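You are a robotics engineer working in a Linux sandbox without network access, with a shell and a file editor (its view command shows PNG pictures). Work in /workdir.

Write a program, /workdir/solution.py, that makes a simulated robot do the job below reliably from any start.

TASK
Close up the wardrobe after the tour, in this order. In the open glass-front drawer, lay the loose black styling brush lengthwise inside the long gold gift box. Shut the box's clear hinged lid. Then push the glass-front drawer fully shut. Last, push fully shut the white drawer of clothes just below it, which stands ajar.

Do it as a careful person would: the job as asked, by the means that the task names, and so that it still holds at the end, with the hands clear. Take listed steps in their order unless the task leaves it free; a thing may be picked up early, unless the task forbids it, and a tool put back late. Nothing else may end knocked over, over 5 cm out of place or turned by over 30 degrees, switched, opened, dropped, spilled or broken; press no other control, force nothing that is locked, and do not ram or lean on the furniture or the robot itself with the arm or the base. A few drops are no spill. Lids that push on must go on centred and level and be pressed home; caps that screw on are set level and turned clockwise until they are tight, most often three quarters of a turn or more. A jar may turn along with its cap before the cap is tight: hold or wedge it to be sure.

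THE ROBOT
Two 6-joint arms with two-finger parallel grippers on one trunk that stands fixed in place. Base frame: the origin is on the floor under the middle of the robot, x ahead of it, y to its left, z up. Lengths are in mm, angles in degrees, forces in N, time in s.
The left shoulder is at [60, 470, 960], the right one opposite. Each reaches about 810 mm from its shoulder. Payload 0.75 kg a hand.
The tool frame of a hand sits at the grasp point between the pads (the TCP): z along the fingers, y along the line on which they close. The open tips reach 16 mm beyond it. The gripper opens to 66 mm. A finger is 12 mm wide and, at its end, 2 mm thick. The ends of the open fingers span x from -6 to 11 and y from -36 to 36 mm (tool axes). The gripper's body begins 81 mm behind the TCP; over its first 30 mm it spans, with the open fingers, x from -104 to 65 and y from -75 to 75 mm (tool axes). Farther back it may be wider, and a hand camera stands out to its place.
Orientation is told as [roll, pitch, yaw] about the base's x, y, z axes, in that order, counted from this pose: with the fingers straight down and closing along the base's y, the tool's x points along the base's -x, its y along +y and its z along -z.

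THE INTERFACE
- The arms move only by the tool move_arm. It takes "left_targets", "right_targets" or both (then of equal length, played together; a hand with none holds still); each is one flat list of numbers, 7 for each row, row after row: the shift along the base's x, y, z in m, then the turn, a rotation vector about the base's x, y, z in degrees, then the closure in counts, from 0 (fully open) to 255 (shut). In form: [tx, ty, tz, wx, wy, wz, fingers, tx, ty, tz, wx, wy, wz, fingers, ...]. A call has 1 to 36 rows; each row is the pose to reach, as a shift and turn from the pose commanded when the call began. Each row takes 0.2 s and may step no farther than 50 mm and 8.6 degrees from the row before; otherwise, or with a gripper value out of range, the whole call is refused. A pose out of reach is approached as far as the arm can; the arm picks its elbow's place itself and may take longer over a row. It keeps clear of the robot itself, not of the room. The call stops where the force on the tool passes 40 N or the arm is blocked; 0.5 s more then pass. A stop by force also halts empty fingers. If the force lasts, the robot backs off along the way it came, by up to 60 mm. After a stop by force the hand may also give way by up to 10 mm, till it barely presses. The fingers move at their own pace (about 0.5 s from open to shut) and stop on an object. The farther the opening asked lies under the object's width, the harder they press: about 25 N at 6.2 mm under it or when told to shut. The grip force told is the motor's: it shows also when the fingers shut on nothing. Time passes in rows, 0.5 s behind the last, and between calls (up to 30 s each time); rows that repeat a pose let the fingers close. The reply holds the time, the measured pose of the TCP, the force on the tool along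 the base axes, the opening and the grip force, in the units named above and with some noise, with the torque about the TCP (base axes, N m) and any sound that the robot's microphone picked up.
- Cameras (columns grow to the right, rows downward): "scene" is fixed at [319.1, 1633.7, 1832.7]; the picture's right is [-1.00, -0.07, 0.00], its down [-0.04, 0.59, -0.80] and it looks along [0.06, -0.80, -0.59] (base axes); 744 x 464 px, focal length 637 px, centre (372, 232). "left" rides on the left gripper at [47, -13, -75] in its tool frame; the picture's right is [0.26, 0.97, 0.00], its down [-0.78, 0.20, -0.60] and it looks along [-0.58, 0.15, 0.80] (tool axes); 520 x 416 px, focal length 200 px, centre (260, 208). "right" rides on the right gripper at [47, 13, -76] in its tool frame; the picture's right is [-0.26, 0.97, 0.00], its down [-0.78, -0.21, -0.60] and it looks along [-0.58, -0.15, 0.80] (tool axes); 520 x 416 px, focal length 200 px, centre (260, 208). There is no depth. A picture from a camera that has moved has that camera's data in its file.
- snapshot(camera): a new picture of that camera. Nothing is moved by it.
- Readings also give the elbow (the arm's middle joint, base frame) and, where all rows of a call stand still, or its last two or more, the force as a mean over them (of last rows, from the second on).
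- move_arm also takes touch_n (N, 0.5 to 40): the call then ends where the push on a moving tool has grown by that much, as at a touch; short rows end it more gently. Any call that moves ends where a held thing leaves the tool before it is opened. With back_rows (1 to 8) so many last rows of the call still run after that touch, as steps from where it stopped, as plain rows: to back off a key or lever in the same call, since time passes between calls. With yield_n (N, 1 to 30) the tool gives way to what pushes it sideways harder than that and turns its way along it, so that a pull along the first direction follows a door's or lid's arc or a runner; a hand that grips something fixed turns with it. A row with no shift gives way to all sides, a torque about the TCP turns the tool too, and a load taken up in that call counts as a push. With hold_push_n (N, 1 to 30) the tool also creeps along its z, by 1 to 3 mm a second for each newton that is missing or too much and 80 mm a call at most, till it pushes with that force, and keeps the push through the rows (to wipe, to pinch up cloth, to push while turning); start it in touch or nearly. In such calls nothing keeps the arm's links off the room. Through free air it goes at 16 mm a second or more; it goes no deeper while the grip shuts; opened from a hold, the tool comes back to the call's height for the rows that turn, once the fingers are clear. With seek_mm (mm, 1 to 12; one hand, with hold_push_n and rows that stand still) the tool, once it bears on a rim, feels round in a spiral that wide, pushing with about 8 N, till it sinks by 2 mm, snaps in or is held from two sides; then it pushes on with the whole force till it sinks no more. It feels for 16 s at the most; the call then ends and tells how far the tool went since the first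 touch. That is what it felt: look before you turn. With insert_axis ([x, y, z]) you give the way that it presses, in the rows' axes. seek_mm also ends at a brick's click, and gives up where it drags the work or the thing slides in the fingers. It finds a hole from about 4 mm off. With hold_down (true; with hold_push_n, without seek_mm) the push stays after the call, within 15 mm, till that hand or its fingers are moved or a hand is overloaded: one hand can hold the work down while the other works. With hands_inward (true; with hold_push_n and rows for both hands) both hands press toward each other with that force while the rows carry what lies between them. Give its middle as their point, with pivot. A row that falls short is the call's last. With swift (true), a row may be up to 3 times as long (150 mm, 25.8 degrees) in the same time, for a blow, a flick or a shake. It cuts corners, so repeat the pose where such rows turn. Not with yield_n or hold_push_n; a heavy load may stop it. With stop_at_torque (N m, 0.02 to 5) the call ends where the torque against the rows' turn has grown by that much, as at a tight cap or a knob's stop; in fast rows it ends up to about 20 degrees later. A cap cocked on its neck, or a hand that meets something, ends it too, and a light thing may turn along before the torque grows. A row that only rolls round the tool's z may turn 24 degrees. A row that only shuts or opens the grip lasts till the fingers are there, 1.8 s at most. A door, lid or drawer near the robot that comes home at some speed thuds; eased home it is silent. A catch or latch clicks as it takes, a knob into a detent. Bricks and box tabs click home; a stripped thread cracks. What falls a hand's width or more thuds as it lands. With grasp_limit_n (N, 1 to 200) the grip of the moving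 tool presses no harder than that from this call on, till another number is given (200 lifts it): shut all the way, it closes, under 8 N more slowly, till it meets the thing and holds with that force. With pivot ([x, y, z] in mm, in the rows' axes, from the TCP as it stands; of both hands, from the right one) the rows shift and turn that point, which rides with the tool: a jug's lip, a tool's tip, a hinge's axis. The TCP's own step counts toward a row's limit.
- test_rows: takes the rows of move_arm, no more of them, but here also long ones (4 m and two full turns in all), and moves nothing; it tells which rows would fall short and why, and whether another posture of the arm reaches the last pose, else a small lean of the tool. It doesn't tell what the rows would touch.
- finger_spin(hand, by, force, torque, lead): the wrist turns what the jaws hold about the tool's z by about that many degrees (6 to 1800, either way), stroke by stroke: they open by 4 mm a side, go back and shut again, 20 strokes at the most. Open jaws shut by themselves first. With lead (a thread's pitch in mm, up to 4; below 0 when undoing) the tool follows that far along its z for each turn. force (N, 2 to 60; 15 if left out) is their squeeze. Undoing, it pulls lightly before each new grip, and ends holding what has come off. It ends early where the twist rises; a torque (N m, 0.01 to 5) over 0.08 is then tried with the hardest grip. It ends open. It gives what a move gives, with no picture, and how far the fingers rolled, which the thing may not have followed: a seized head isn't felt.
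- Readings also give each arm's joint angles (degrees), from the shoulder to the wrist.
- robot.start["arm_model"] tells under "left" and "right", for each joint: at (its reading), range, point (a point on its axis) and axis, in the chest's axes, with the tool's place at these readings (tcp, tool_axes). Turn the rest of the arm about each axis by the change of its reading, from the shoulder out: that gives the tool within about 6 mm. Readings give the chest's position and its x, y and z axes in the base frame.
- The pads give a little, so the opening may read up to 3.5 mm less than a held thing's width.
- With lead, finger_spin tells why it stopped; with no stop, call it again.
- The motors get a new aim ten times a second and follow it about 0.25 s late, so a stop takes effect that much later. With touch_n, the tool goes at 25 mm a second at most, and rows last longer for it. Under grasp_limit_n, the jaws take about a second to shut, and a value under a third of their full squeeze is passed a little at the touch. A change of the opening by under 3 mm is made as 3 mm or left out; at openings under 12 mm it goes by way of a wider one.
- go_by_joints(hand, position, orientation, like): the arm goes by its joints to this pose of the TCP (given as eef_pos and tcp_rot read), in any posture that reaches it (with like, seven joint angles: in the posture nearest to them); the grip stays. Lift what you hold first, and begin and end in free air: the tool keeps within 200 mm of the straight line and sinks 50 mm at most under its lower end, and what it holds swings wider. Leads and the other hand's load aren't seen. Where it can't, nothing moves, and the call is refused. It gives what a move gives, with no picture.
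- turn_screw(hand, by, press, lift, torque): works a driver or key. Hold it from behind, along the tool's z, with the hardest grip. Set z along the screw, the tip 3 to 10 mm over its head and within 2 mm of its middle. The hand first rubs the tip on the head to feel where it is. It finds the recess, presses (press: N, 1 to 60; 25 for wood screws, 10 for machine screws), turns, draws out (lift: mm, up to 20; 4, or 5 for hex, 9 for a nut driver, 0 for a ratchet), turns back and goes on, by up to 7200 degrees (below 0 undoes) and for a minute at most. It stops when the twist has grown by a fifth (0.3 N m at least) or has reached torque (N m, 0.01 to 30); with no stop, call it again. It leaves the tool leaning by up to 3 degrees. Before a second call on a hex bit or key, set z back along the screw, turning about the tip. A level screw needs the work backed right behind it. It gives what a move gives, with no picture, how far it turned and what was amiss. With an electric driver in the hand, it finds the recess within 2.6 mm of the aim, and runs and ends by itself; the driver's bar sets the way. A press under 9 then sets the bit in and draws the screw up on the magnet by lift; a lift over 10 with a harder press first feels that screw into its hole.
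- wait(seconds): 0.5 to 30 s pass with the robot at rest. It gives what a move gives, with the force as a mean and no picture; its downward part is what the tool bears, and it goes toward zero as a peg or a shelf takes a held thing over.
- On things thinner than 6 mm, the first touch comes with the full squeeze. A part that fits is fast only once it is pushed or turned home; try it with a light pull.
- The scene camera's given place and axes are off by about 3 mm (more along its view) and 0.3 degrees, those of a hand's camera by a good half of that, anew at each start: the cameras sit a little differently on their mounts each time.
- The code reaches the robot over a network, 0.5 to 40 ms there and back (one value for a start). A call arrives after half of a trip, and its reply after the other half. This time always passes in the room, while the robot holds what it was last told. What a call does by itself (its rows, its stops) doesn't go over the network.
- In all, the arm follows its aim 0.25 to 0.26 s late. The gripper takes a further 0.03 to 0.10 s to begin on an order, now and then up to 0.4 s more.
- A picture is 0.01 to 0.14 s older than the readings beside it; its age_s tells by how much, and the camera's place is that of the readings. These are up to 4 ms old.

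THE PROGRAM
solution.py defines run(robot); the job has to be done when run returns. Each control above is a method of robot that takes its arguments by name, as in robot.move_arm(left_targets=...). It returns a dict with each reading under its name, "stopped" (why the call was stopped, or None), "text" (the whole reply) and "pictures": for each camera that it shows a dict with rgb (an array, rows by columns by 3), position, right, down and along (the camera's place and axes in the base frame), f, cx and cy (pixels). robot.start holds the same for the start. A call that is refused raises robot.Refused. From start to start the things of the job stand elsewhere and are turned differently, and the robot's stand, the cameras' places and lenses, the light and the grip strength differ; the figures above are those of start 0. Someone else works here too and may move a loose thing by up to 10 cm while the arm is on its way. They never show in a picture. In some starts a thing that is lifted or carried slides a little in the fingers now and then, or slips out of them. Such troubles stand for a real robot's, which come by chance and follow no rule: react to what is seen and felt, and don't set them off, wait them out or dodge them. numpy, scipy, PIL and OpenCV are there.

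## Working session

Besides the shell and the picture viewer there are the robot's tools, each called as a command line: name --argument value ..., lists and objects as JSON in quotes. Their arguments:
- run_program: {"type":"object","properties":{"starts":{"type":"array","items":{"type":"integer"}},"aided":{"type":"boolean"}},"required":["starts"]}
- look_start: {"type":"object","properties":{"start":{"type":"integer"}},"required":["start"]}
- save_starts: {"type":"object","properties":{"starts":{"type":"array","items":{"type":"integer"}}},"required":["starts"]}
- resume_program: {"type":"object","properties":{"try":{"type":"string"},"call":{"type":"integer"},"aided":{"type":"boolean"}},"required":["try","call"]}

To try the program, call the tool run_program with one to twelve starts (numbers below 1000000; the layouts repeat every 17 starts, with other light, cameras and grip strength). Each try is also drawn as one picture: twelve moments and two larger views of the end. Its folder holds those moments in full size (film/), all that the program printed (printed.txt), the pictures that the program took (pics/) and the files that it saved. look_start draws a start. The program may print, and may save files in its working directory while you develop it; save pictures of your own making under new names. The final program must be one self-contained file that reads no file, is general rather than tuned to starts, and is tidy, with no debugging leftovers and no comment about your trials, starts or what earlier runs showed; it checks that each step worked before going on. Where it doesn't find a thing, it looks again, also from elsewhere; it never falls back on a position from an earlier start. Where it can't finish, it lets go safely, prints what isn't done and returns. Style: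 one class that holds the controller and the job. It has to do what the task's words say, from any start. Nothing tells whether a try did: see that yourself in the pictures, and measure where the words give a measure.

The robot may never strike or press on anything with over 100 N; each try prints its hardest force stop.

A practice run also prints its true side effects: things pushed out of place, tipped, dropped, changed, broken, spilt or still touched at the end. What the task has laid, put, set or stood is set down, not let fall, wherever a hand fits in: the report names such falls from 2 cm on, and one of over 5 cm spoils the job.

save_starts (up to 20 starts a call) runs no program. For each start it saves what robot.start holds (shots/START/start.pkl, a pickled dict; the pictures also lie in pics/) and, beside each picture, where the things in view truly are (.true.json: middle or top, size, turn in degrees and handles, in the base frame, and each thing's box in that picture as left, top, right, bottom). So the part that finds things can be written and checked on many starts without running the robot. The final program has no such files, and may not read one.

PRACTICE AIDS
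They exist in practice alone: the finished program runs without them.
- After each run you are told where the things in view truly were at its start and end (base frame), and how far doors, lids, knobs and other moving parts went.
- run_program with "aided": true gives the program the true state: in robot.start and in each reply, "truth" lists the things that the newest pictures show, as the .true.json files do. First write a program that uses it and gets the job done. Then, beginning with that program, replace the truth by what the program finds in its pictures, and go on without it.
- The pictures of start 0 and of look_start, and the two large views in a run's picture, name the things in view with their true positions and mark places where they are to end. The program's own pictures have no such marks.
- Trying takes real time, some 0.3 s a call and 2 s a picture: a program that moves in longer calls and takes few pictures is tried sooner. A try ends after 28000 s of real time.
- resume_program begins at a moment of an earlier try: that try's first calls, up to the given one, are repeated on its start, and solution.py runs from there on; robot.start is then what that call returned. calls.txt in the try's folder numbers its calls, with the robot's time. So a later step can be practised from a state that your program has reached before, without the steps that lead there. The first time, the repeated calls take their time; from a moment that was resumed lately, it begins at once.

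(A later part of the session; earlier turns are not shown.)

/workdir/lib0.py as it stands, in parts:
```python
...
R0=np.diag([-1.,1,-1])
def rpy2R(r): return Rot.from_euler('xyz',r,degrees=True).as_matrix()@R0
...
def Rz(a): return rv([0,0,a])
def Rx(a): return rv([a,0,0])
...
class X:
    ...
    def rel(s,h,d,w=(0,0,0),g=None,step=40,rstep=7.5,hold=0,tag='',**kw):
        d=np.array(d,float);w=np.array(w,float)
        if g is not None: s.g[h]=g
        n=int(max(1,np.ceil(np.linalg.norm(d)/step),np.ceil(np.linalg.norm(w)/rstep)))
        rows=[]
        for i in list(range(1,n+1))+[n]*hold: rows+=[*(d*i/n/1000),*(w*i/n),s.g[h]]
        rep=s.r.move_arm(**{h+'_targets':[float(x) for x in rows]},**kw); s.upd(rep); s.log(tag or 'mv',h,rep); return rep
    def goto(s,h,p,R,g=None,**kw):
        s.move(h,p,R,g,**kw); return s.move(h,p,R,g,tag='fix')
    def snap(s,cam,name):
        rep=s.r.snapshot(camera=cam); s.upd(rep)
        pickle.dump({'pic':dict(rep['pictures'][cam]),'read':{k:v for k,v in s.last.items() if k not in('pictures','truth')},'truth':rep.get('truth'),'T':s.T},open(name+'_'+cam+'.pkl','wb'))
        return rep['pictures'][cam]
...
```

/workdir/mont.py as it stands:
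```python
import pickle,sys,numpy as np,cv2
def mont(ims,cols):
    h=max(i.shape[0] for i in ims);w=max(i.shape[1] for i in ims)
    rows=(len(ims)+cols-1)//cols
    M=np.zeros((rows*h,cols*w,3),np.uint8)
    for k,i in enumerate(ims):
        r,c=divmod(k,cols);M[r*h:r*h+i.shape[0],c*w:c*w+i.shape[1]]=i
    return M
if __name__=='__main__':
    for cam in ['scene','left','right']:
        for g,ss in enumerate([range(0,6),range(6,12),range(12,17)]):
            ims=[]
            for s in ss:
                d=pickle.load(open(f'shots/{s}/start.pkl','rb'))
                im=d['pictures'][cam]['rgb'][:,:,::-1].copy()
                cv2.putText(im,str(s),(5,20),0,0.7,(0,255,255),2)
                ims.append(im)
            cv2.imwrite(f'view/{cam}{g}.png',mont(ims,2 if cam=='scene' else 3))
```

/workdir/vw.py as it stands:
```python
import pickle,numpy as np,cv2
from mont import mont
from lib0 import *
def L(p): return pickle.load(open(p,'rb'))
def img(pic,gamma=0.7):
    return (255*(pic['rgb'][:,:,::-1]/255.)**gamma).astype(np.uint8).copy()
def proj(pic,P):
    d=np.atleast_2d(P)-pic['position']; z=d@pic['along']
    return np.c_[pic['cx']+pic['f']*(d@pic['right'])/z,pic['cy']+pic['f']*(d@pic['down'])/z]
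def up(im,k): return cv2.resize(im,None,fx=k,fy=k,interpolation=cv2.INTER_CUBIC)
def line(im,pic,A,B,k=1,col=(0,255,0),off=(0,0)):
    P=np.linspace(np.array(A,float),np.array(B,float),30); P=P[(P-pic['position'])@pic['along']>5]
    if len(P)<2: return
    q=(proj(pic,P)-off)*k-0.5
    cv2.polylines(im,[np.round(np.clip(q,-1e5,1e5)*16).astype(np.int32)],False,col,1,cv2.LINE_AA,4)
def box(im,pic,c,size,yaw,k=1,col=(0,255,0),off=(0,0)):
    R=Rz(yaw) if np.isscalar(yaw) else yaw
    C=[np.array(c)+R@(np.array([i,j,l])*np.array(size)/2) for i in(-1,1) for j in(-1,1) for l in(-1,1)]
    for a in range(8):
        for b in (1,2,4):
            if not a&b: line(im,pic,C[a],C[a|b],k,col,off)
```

View /workdir/view/z.png

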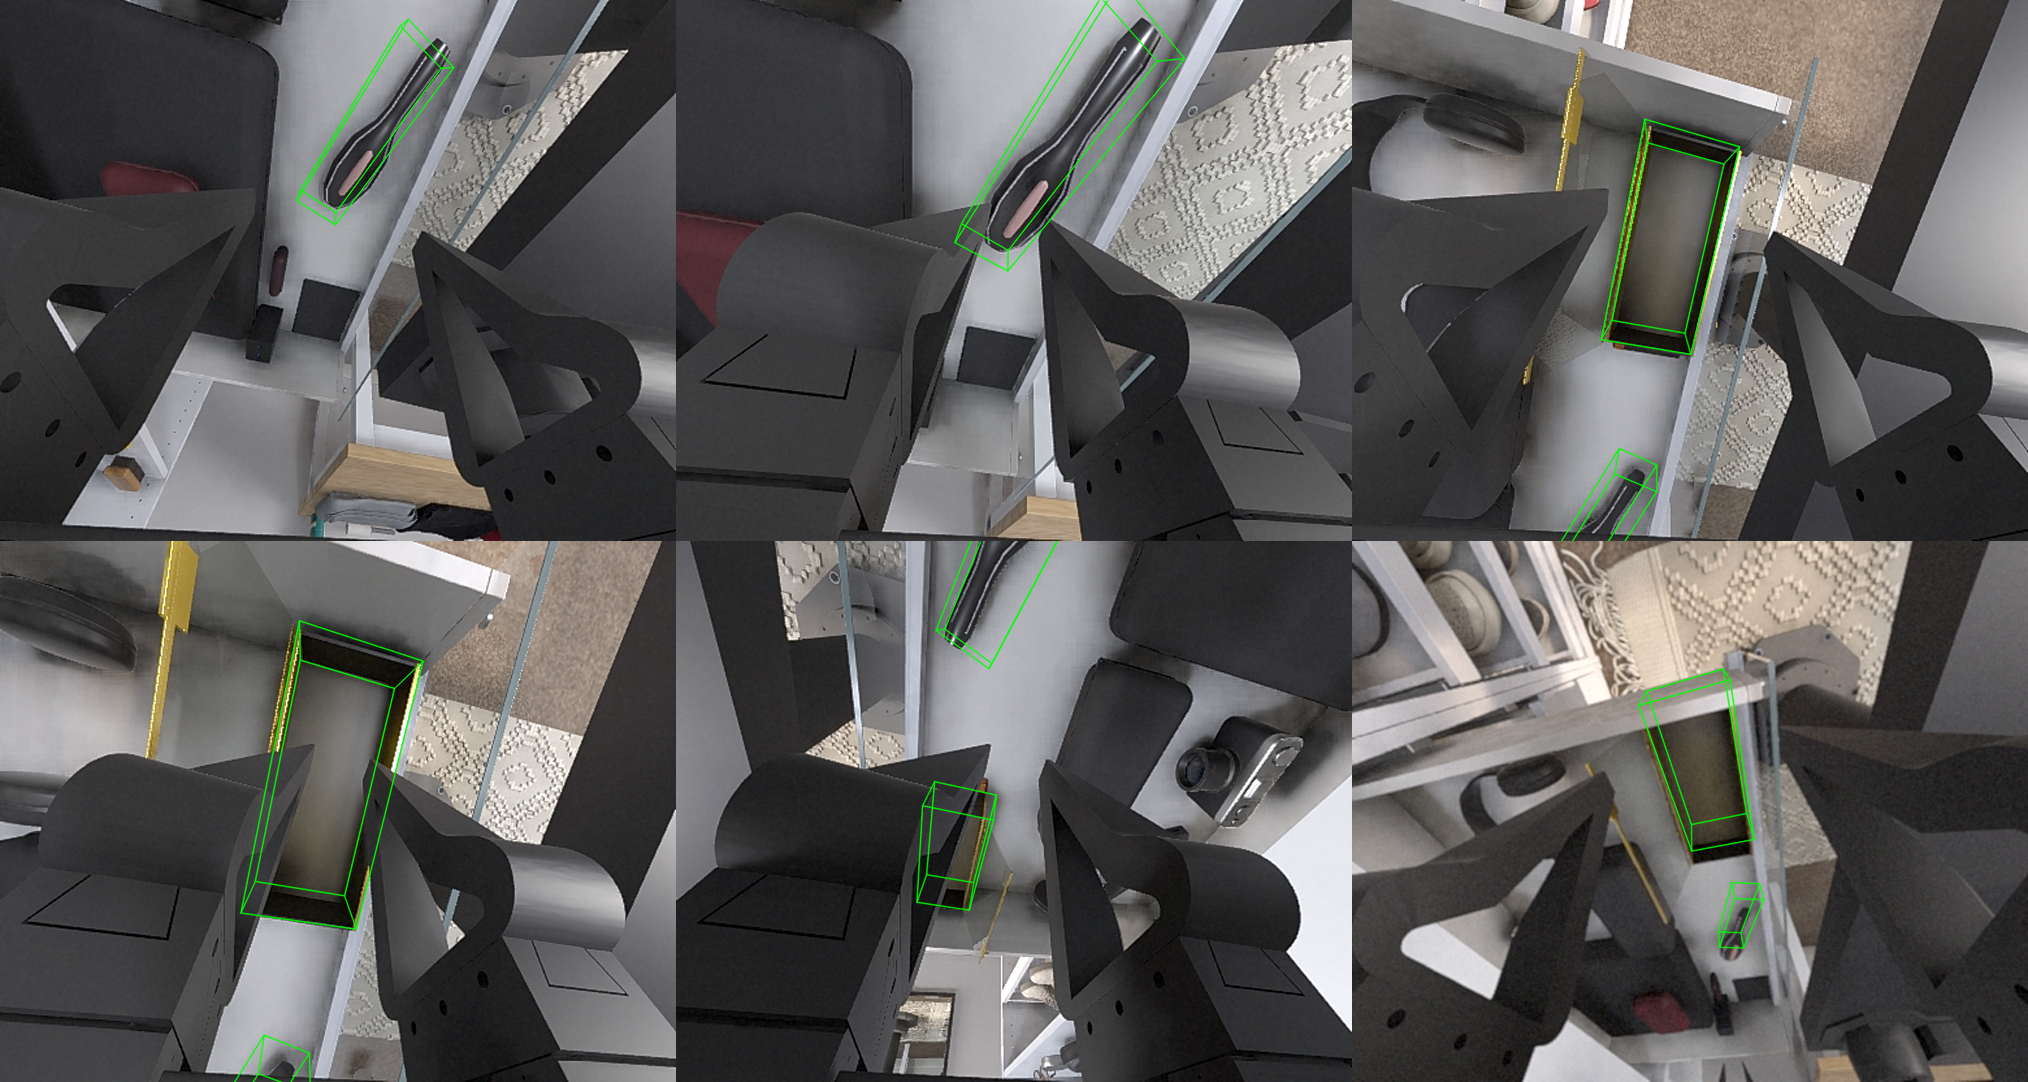

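View /workdir/view/z2.png

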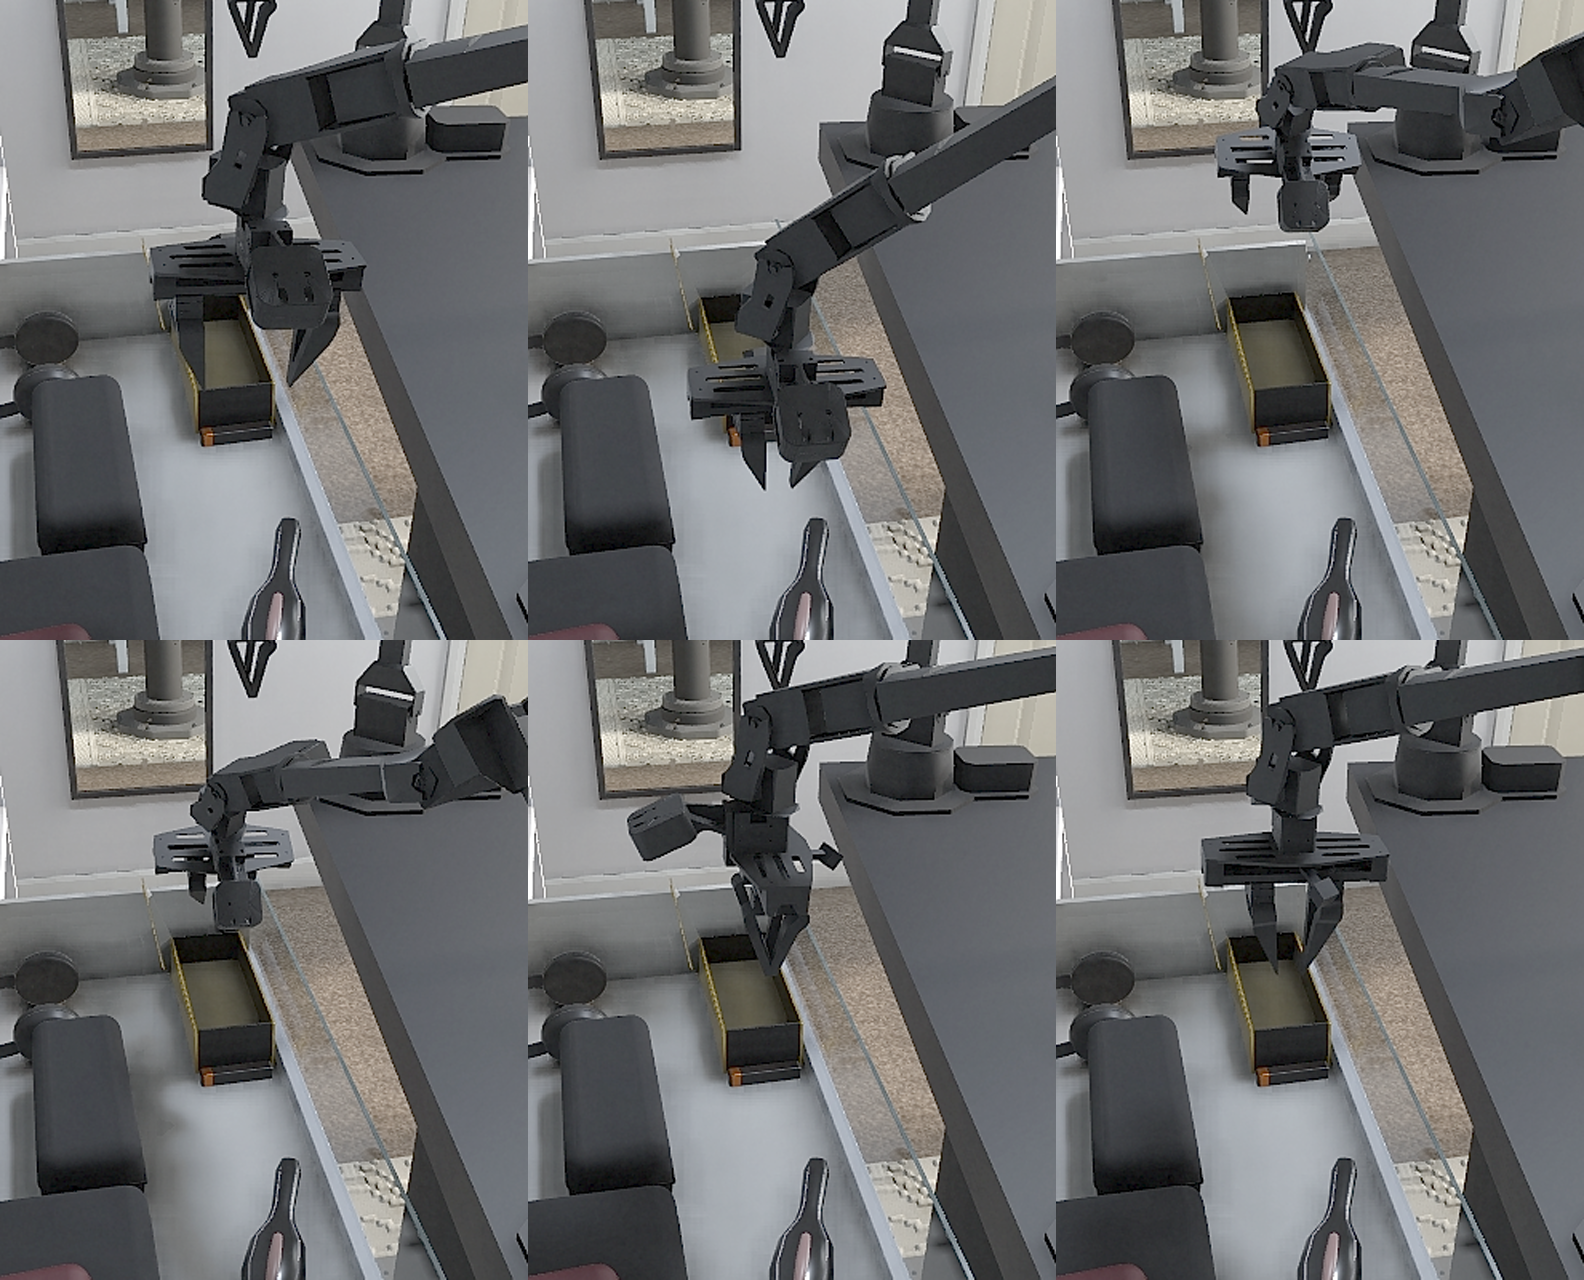

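```bash
cd /workdir; cat > geo.py <<'E'
from vw import *
import json
def start(s):
    d=L(f'shots/{s}/start.pkl');T={}
    for c in ['scene','left','right']:
        for t in json.load(open(f'shots/{s}/pics/000_{c}.true.json'))['things']: T[t['name']]=t
    return d,T
def frame(T):
    t=T['glass-front drawer']; o=np.array(t['handles'][0]); c=np.array(t['centre'])
    a=np.degrees(np.arctan2(*(c-o)[1::-1])); o[2]=0
    if 'mascara tube' in T and 0: pass
    return o,a
E
python3 -c "
from geo import *
for s in range(17):
    d,T=start(s);o,a=frame(T)
    f=lambda p:np.round(Rz(-a)@(np.array(p)-o),0)[:2]
    b=T['styling brush']
    print(s,round(a,1),o[:2],'box',f(T['gift box']['centre']),'piv',f(T['gift box lid']['pivot']),'brush',f(b['centre']),round((b['yaw']-a)%360),'masc',f(T['mascara tube']['centre']),[(n[:6],f(T[n]['centre'])) for n in ['battery case','ring light case','headphones','memory card case'] if n in T],[(n[:6],f(T[n]['handles'][0])) for n in ['sweater drawer','sock drawer'] if n in T])
ims=[]
for s,(x0,y0) in [(1,(360,130)),(11,(230,280)),(8,(360,130)),(12,(320,140)),(5,(230,280)),(7,(370,110))]:
    d,T=start(s);o,a=frame(T);p=d['pictures']['scene'];k=3.5
    im=up(img(p)[y0:y0+160,x0:x0+150],k)
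    D=lambda u,v,z:o+Rz(a)@np.array([u,v,z])
    line(im,p,D(0,-490,850),D(0,490,850),k,(0,0,255),(x0,y0))
    line(im,p,D(0,-490,850),D(0,-490,670),k,(0,0,255),(x0,y0))
    line(im,p,D(10,-455,830),D(500,-455,830),k,(255,0,0),(x0,y0))
    t=T['gift box'];box(im,p,t['centre'],t['size'],t['yaw'],k,off=(x0,y0))
    ims.append(im)
cv2.imwrite('view/z.png',mont(ims,3))
"
```

```text
0 -5.2 [313. 487.] box [  65. -333.] piv [ 112. -333.] brush [93. 41.] 260 masc [  67. -206.] [('headph', array([ 327., -345.]))] [('sweate', array([275.,   0.]))]
1 5.0 [246. 238.] box [  65. -334.] piv [ 112. -333.] brush [75. 51.] 251 masc [  67. -206.] [('batter', array([ 242., -135.])), ('headph', array([ 327., -344.]))] []
2 5.2 [261. 202.] box [  65. -333.] piv [ 111. -334.] brush [79. 49.] 127 masc [  66. -206.] [('batter', array([ 242., -135.])), ('headph', array([ 327., -345.]))] []
3 2.2 [244. 201.] box [  65. -334.] piv [ 112. -334.] brush [119. 109.] 107 masc [  67. -206.] [('batter', array([ 242., -134.]))] []
4 -3.6 [272. 302.] box [  64. -334.] piv [ 111. -334.] brush [96. 66.] 285 masc [  67. -206.] [('batter', array([ 242., -135.])), ('ring l', array([357., 214.])), ('headph', array([ 326., -345.])), ('memory', array([163., 280.]))] []
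5 2.6 [249. 190.] box [  65. -334.] piv [ 112. -333.] brush [127.  14.] 268 masc [  67. -206.] [('batter', array([ 242., -135.])), ('headph', array([ 327., -345.]))] []
6 2.2 [254. 206.] box [  65. -334.] piv [ 112. -334.] brush [102.  78.] 65 masc [  67. -206.] [('batter', array([ 242., -134.])), ('headph', array([ 327., -345.]))] []
7 6.5 [234. 236.] box [  65. -333.] piv [ 111. -334.] brush [72. 67.] 115 masc [  67. -206.] [('batter', array([ 242., -135.])), ('headph', array([ 327., -345.]))] []
8 2.6 [247. 230.] box [  64. -333.] piv [ 111. -333.] brush [77. 45.] 263 masc [  67. -205.] [('batter', array([ 241., -135.])), ('headph', array([ 327., -345.])), ('memory', array([162., 280.]))] []
9 6.3 [230. 258.] box [  64. -333.] piv [ 111. -333.] brush [78. 47.] 106 masc [  67. -206.] [('batter', array([ 242., -135.])), ('ring l', array([358., 214.])), ('headph', array([ 326., -346.])), ('memory', array([163., 280.]))] []
10 3.0 [236. 240.] box [  63. -333.] piv [ 111. -333.] brush [106.  35.] 245 masc [  66. -206.] [('batter', array([ 241., -135.])), ('headph', array([ 326., -345.]))] []
11 6.9 [254. 194.] box [  97. -339.] piv [ 145. -340.] brush [124.  89.] 85 masc [  68. -206.] [('batter', array([ 243., -135.])), ('memory', array([163., 280.]))] []
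12 2.4 [247. 200.] box [  64. -334.] piv [ 111. -334.] brush [112.  72.] 103 masc [  66. -206.] [('batter', array([ 242., -135.])), ('headph', array([ 327., -345.]))] []
13 -2.0 [261. 413.] box [  64. -333.] piv [ 111. -333.] brush [90. 82.] 127 masc [  66. -206.] [('batter', array([ 242., -136.])), ('headph', array([ 326., -346.])), ('memory', array([162., 280.]))] []
14 0.6 [220. 184.] box [  64. -334.] piv [ 111. -333.] brush [117.  -6.] 257 masc [  67. -206.] [('batter', array([ 242., -136.])), ('ring l', array([357., 214.])), ('headph', array([ 326., -345.])), ('memory', array([162., 279.]))] [('sock d', array([365.,  -1.]))]
15 5.2 [246. 274.] box [  65. -333.] piv [ 112. -334.] brush [84. 59.] 268 masc [  67. -206.] [('batter', array([ 242., -135.])), ('headph', array([ 328., -344.]))] []
16 5.9 [275. 262.] box [  64. -333.] piv [ 112. -333.] brush [98. 55.] 246 masc [  67. -206.] [('batter', array([ 243., -134.]))] []
```

View /workdir/view/z.png

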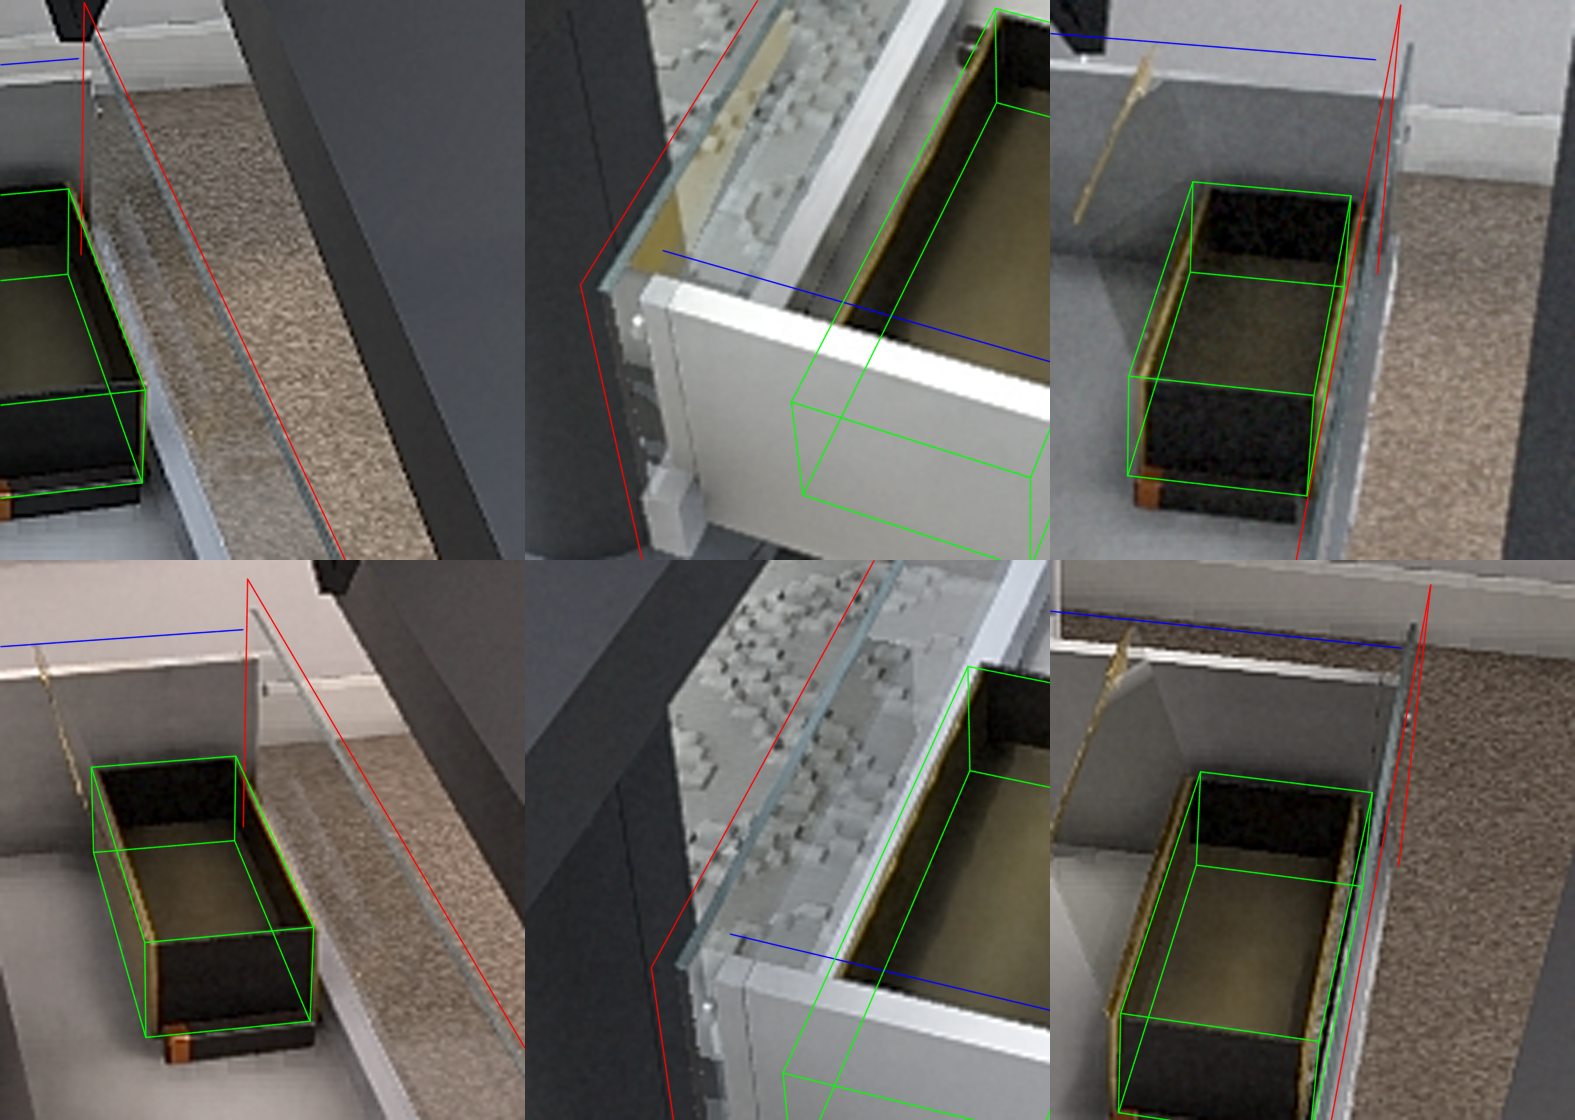

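```bash
cd /workdir; cat > exp2.py <<'E'
def run(robot):
    x=X(robot)
    o,a=x.frame()
    D=lambda u,v,z: o+Rz(a)@np.array([u,v,z],float)
    x.rel('right',[0,-150,0])
    t=x.T['styling brush'];b=np.array(t['centre']);yaw=t['yaw']
    e=Rz(yaw)@[1,0,0]
    R=Rz(yaw+180)@R0
    g=b+10*e
    x.goto('left',[g[0],g[1],860],R,g=60)
    x.snap('left','a')
    x.goto('left',[g[0],g[1],770],R)
    x.snap('left','b')
    x.goto('left',[g[0],g[1],714],R)
    x.snap('left','c');x.snap('scene','c')
    x.rel('left',[0,0,0],g=255,hold=3)
    x.snap('left','d');print(x.T['styling brush'])
    x.rel('left',[0,0,80],step=20)
    x.snap('left','e');x.snap('scene','e');print(x.T['styling brush'])
    x.rel('left',[0,0,140],step=30)
    x.goto('left',[350,380,980],Rz(0)@R0)
    x.snap('scene','f');print(x.T['styling brush'])
    x.goto('left',[350,380,980],Rx(28)@R0)
    x.snap('scene','g');print(x.T['styling brush'])
    x.goto('left',[350,380,980],Rx(-35)@R0)
    x.snap('scene','h');print(x.T['styling brush'])
    x.goto('left',[350,380,980],Rx(-35)@Rz(-90)@R0)
    x.snap('scene','i');print(x.T['styling brush'])
    x.goto('left',[350,380,980],Rz(0)@R0)
    x.goto('left',[g[0],g[1],900],R)
    x.goto('left',[g[0],g[1],740],R)
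    x.rel('left',[0,0,-40],touch_n=6)
    x.snap('left','j');print(x.T['styling brush'])
    x.rel('left',[0,0,0],g=60,hold=2)
    x.rel('left',[0,0,150])
    x.snap('left','k');print(x.T['styling brush'])
E
cat lib0.py exp2.py > solution.py
```

```text
(no output)
```

run_program --starts '[14]' --aided true

```text
start 14: the program ran to its end; ended at 40 s after 40 calls; force stops 0; side effects: none; picture: runs/003_start14/film.png
truly, at the start (base frame, mm): styling brush middle [337.0, 179.0, 705.0], turned -102.0 degrees; gift box middle [288.0, -149.0, 717.0], turned -89.0 degrees; gift box lid middle [351.0, -150.0, 794.0], turned to 110.0 degrees (shut 0.0, open 130.0); glass-front drawer middle [504.0, 187.0, 709.0], slid to 360.0 (shut 0.0, open 420.0); battery case middle [463.0, 51.0, 728.0], turned -88.0 degrees; microphone case middle [505.0, 397.0, 781.0], turned -85.0 degrees; mascara tube middle [289.0, -21.0, 694.0], turned -88.0 degrees; camera middle [628.0, 88.0, 730.0], turned -79.0 degrees; rolled socks middle [767.0, 239.0, 905.0], turned -60.0 degrees; ring light case middle [575.0, 402.0, 723.0], turned -89.0 degrees; memory card case middle [379.0, 465.0, 708.0], turned -89.0 degrees; rolled belt middle [798.0, 59.0, 899.0], turned -79.0 degrees; rolled socks middle [766.0, 349.0, 905.0], turned -67.0 degrees; headphones middle [550.0, -158.0, 722.0], turned -89.0 degrees; sock drawer middle [826.0, 190.0, 912.0], slid to 0.0 (shut 0.0, open 420.0)
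truly, at the end (base frame, mm): styling brush middle [338.0, 204.0, 705.0], turned -103.0 degrees; gift box middle [288.0, -149.0, 717.0], turned -89.0 degrees; gift box lid middle [351.0, -150.0, 794.0], turned to 110.1 degrees (shut 0.0, open 130.0); glass-front drawer middle [504.0, 187.0, 709.0], slid to 360.0 (shut 0.0, open 420.0); battery case middle [463.0, 51.0, 728.0], turned -88.0 degrees; mascara tube middle [289.0, -21.0, 694.0], turned -88.0 degrees; microphone case middle [505.0, 397.0, 781.0], turned -85.0 degrees; memory card case middle [379.0, 465.0, 708.0], turned -89.0 degrees; camera middle [628.0, 88.0, 730.0], turned -79.0 degrees; ring light case middle [575.0, 402.0, 723.0], turned -89.0 degrees; headphones middle [550.0, -158.0, 722.0], turned -89.0 degrees; filter wallet middle [284.0, 558.0, 689.0], turned -89.0 degrees; rolled socks middle [767.0, 239.0, 905.0], turned -60.0 degrees; plug charger middle [679.0, -62.0, 698.0], turned -59.0 degrees; power bank middle [382.0, 602.0, 728.0], turned -89.0 degrees
truly, parts that move: gift box lid turns from 0 (shut) to 130 (open) degrees: 110 at the start, 110 to 110.1 on the way, 110.1 at the end; glass-front drawer slides from 0 (shut) to 420 (open) mm: 360 at the start, 360 to 360 on the way, 360 at the end; sock drawer slides from 0 (shut) to 420 (open) mm: 0 at the start, 0 to 0 on the way, 0 at the end
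9, 36.0, 73.0, -16.4]   
fix left t 21.9 pos [349.5, 379.9, 978.6] rot [-35.0, 0.2, 0.2] F [4.4, -1.0, 3.4] w 37.7 30.2 q [-4.8, -8.0, 0.0, 122.2, 36.7, 73.1, -17.9]   
{'name': 'styling brush', 'centre': [356.0, 374.0, 976.0], 'size': [198.0, 58.0, 38.0], 'yaw': 178.0, 'tilt': 38, 'foot_top_z': [942.0, 1009.0]}
mv left t 25.1 pos [346.7, 380.7, 977.6] rot [-1.7, -35.0, -89.2] F [-13.7, -0.7, -5.1] w 36.3 29.1 q [-4.9, -7.7, 0.0, 122.1, 36.2, 74.1, -107.6]   
fix left t 25.8 pos [348.6, 380.3, 977.9] rot [-1.0, -34.9, -89.8] F [-11.0, 0.6, -4.3] w 23.4 30.0 q [-4.8, -7.6, 0.0, 122.0, 36.3, 73.7, -107.9]   
{'name': 'styling brush', 'centre': [349.0, 363.0, 979.0], 'size': [198.0, 58.0, 38.0], 'yaw': 87.0, 'tilt': 30, 'foot_top_z': [912.0, 1046.0]}
mv left t 29.0 pos [351.9, 380.7, 981.6] rot [1.5, 0.3, -1.0] F [-11.9, 5.9, -7.2] w 23.4 30.4 q [18.0, -7.5, 0.0, 113.7, -1.4, 74.6, 17.3]   
fix left t 29.8 pos [352.0, 377.8, 980.8] rot [0.5, 0.4, -0.2] F [7.2, -3.9, 3.1] w 23.4 30.3 q [17.7, -7.4, 0.0, 113.8, -0.3, 74.2, 17.6]   
mv left t 32.5 pos [332.3, 173.7, 898.8] rot [0.3, -1.8, 78.1] F [-10.5, 12.4, -2.1] w 21.0 29.7 q [48.0, 15.7, 0.0, 100.9, -1.3, 64.7, 126.6]   
fix left t 33.2 pos [334.2, 167.9, 899.8] rot [0.2, -0.3, 78.2] F [-11.1, 11.3, -1.3] w 21.0 29.5 q [47.8, 16.0, 0.0, 100.2, -0.1, 64.0, 126.1]   
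mv left t 34.6 pos [339.9, 164.1, 747.8] rot [-0.8, 0.8, 78.2] F [2.0, -4.0, 5.7] w 20.0 30.0 q [47.5, 33.8, 0.0, 105.8, 0.4, 39.3, 125.3]   
fix left t 35.3 pos [335.9, 169.9, 738.5] rot [-0.5, 0.3, 77.9] F [2.8, -2.9, 5.3] w 19.9 30.1 q [47.4, 34.5, 0.0, 107.0, 0.0, 37.8, 125.2]   
mv left t 37.0 pos [330.8, 175.4, 715.8] rot [0.8, -0.6, 77.8] F [0.0, 1.3, -4.7] w 19.7 30.0 q [47.4, 37.7, 0.0, 107.0, 0.0, 36.2, 125.1] STOP stopped in row 1 (left hand): the force on the tool changed by as much as was asked; the commanded pose now lies on the row's line, as far along as the tool got 
{'name': 'styling brush', 'centre': [339.0, 206.0, 719.0], 'size': [198.0, 58.0, 38.0], 'yaw': -103.0, 'tilt': 10, 'foot_top_z': [683.0, 754.0]}
mv left t 38.8 pos [331.3, 174.9, 715.8] rot [0.7, -0.4, 77.7] F [4.6, -5.5, -1.1] w 50.8 0.1 q [47.3, 37.7, 0.0, 107.0, 0.3, 36.0, 124.8]   
mv left t 40.1 pos [329.6, 176.6, 857.2] rot [2.0, -1.2, 77.7] F [-2.1, 0.8, -9.8] w 50.8 0.1 q [47.4, 19.6, 0.0, 104.0, 0.2, 58.7, 125.0]   
{'name': 'styling brush', 'centre': [338.0, 204.0, 705.0], 'size': [198.0, 58.0, 38.0], 'yaw': -103.0, 'tilt': 0, 'foot_top_z': [686.0, 724.0]}
```

```bash
cd /workdir; head -32 runs/003_start14/printed.txt | cut -c1-200;python3 -c "
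from vw import *
ims=[]
for n in 'bcdej':
    d=L(f'runs/003_start14/{n}_left.pkl');p=d['pic'];im=img(p)
    ims.append(im)
d=L(f'runs/003_start14/e_scene.pkl');ims.append(up(img(d['pic'])[200:408,250:510],2))
cv2.imwrite('view/z.png',mont(ims,3))
ims=[]
for n in 'fghi':
    d=L(f'runs/003_start14/{n}_scene.pkl');p=d['pic'];k=2;off=(150,30)
    im=up(img(p,0.55)[30:380,150:530],k)
    P=np.array(d['read']['left_eef_pos']);R=rpy2R(d['read']['left_tcp_rot'])
    box(im,p,P+R@[0,0,-96],[40,150,30],R,k,off=off)
    for e in np.eye(3): line(im,p,P,P+R@e*16,k,(0,0,255),off)
    ims.append(im)
cv2.imwrite('view/z2.png',mont(ims,2))
"
```

```text
mv right t 1.4 pos [262.2, -273.9, 1073.1] rot [-0.7, 0.9, 0.1] F [9.2, 9.7, 6.1] w 65.9 0.0 q [44.0, -13.9, 0.0, 102.6, 0.1, 92.5, 43.9]   
mv left t 4.1 pos [337.1, 169.9, 868.8] rot [-0.6, -1.1, 77.7] F [3.1, -1.7, 7.0] w 50.0 0.0 q [47.9, 18.8, 0.0, 102.6, -1.3, 58.8, 126.2]   
fix left t 4.8 pos [333.9, 168.2, 860.0] rot [-0.2, -0.2, 78.3] F [0.9, -2.8, 5.8] w 50.0 0.0 q [47.9, 19.4, 0.0, 103.6, -0.3, 56.9, 126.3]   
mv left t 6.0 pos [333.1, 167.2, 770.7] rot [0.3, 0.3, 77.7] F [1.1, -2.3, 5.5] w 50.0 0.1 q [47.8, 30.2, 0.0, 106.5, 0.6, 43.3, 125.0]   
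fix left t 6.7 pos [334.9, 168.8, 768.5] rot [0.1, 0.1, 78.0] F [1.9, -2.1, 5.6] w 50.0 0.1 q [47.6, 30.5, 0.0, 106.6, 0.2, 42.9, 125.3]   
mv left t 7.7 pos [331.5, 172.9, 712.9] rot [0.4, -0.2, 78.0] F [-3.4, 2.9, 6.0] w 50.0 0.0 q [47.5, 38.2, 0.0, 106.9, 0.2, 35.3, 125.4]   
fix left t 8.5 pos [334.1, 172.2, 711.9] rot [0.0, -0.3, 78.0] F [-8.6, 9.9, 6.6] w 50.0 0.0 q [47.5, 38.5, 0.0, 106.5, -0.4, 35.1, 125.9]   
mv left t 10.1 pos [334.6, 171.7, 711.9] rot [0.0, -0.3, 78.5] F [-9.1, 11.4, 6.6] w 37.7 30.3 q [47.5, 38.6, 0.0, 106.3, -0.5, 35.2, 126.3]   
{'name': 'styling brush', 'centre': [337.0, 179.0, 705.0], 'size': [198.0, 58.0, 38.0], 'yaw': -102.0, 'tilt': 0, 'foot_top_z': [686.0, 724.0]}
mv left t 11.5 pos [331.8, 175.0, 775.7] rot [1.6, -1.6, 78.5] F [2.3, -2.4, -11.1] w 37.7 29.8 q [47.5, 29.7, 0.0, 106.3, -0.5, 46.2, 126.3]   
{'name': 'styling brush', 'centre': [333.0, 182.0, 769.0], 'size': [198.0, 58.0, 38.0], 'yaw': -102.0, 'tilt': 2, 'foot_top_z': [747.0, 791.0]}
mv left t 13.1 pos [334.7, 172.0, 914.8] rot [1.6, -1.7, 78.2] F [-0.7, 1.1, -11.1] w 37.7 30.1 q [47.5, 15.6, 0.0, 97.8, -0.4, 69.0, 125.9]   
mv left t 15.8 pos [354.8, 372.8, 988.9] rot [-1.8, 3.7, 0.2] F [9.7, -3.3, -4.8] w 37.7 29.5 q [16.5, -5.5, 0.0, 110.2, 2.8, 78.4, 16.0]   
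fix left t 16.7 pos [351.6, 382.2, 982.1] rot [-0.3, 0.2, -0.3] F [15.1, -3.8, 1.9] w 37.7 29.9 q [16.6, -8.1, 0.0, 114.2, 0.3, 74.0, 16.1]   
{'name': 'styling brush', 'centre': [356.0, 382.0, 975.0], 'size': [198.0, 58.0, 38.0], 'yaw': 179.0, 'tilt': 3, 'foot_top_z': [952.0, 998.0]}
mv left t 18.0 pos [344.6, 381.7, 985.7] rot [27.3, -0.9, -0.9] F [-10.0, 8.0, -7.0] w 37.7 30.5 q [32.6, -1.9, 0.0, 111.0, -23.5, 85.7, 36.8]   
fix left t 18.8 pos [349.2, 379.8, 980.0] rot [28.5, 0.1, -0.2] F [-11.6, 8.1, -5.7] w 37.7 29.3 q [32.7, 0.5, 0.0, 109.7, -23.7, 86.5, 37.4]   
{'name': 'styling brush', 'centre': [353.0, 384.0, 973.0], 'size': [198.0, 58.0, 38.0], 'yaw': 180.0, 'tilt': 27, 'foot_top_z': [938.0, 1008.0]}
mv left t 21.2 pos [355.0, 379.7, 983.4] rot [-34.3, -0.2, 0.7] F [2.0, -1.9, 4.6] w 37.7 30.1 q [-4.3, -8.0, 0.0, 120.9, 36.0, 73.0, -16.4]   
fix left t 21.9 pos [349.5, 379.9, 978.6] rot [-35.0, 0.2, 0.2] F [4.4, -1.0, 3.4] w 37.7 30.2 q [-4.8, -8.0, 0.0, 122.2, 36.7, 73.1, -17.9]   
{'name': 'styling brush', 'centre': [356.0, 374.0, 976.0], 'size': [198.0, 58.0, 38.0], 'yaw': 178.0, 'tilt': 38, 'foot_top_z': [942.0, 1009.0]}
mv left t 25.1 pos [346.7, 380.7, 977.6] rot [-1.7, -35.0, -89.2] F [-13.7, -0.7, -5.1] w 36.3 29.1 q [-4.9, -7.7, 0.0, 122.1, 36.2, 74.1, -107.6]   
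fix left t 25.8 pos [348.6, 380.3, 977.9] rot [-1.0, -34.9, -89.8] F [-11.0, 0.6, -4.3] w 23.4 30.0 q [-4.8, -7.6, 0.0, 122.0, 36.3, 73.7, -107.9]   
{'name': 'styling brush', 'centre': [349.0, 363.0, 979.0], 'size': [198.0, 58.0, 38.0], 'yaw': 87.0, 'tilt': 30, 'foot_top_z': [912.0, 1046.0]}
mv left t 29.0 pos [351.9, 380.7, 981.6] rot [1.5, 0.3, -1.0] F [-11.9, 5.9, -7.2] w 23.4 30.4 q [18.0, -7.5, 0.0, 113.7, -1.4, 74.6, 17.3]   
fix left t 29.8 pos [352.0, 377.8, 980.8] rot [0.5, 0.4, -0.2] F [7.2, -3.9, 3.1] w 23.4 30.3 q [17.7, -7.4, 0.0, 113.8, -0.3, 74.2, 17.6]   
mv left t 32.5 pos [332.3, 173.7, 898.8] rot [0.3, -1.8, 78.1] F [-10.5, 12.4, -2.1] w 21.0 29.7 q [48.0, 15.7, 0.0, 100.9, -1.3, 64.7, 126.6]   
fix left t 33.2 pos [334.2, 167.9, 899.8] rot [0.2, -0.3, 78.2] F [-11.1, 11.3, -1.3] w 21.0 29.5 q [47.8, 16.0, 0.0, 100.2, -0.1, 64.0, 126.1]   
mv left t 34.6 pos [339.9, 164.1, 747.8] rot [-0.8, 0.8, 78.2] F [2.0, -4.0, 5.7] w 20.0 30.0 q [47.5, 33.8, 0.0, 105.8, 0.4, 39.3, 125.3]   
fix left t 35.3 pos [335.9, 169.9, 738.5] rot [-0.5, 0.3, 77.9] F [2.8, -2.9, 5.3] w 19.9 30.1 q [47.4, 34.5, 0.0, 107.0, 0.0, 37.8, 125.2]   
mv left t 37.0 pos [330.8, 175.4, 715.8] rot [0.8, -0.6, 77.8] F [0.0, 1.3, -4.7] w 19.7 30.0 q [47.4, 37.7, 0.0, 107.0, 0.0, 36.2, 125.1] STOP stopped in row 1 (left hand): the force on the tool chan
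{'name': 'styling brush', 'centre': [339.0, 206.0, 719.0], 'size': [198.0, 58.0, 38.0], 'yaw': -103.0, 'tilt': 10, 'foot_top_z': [683.0, 754.0]}
```

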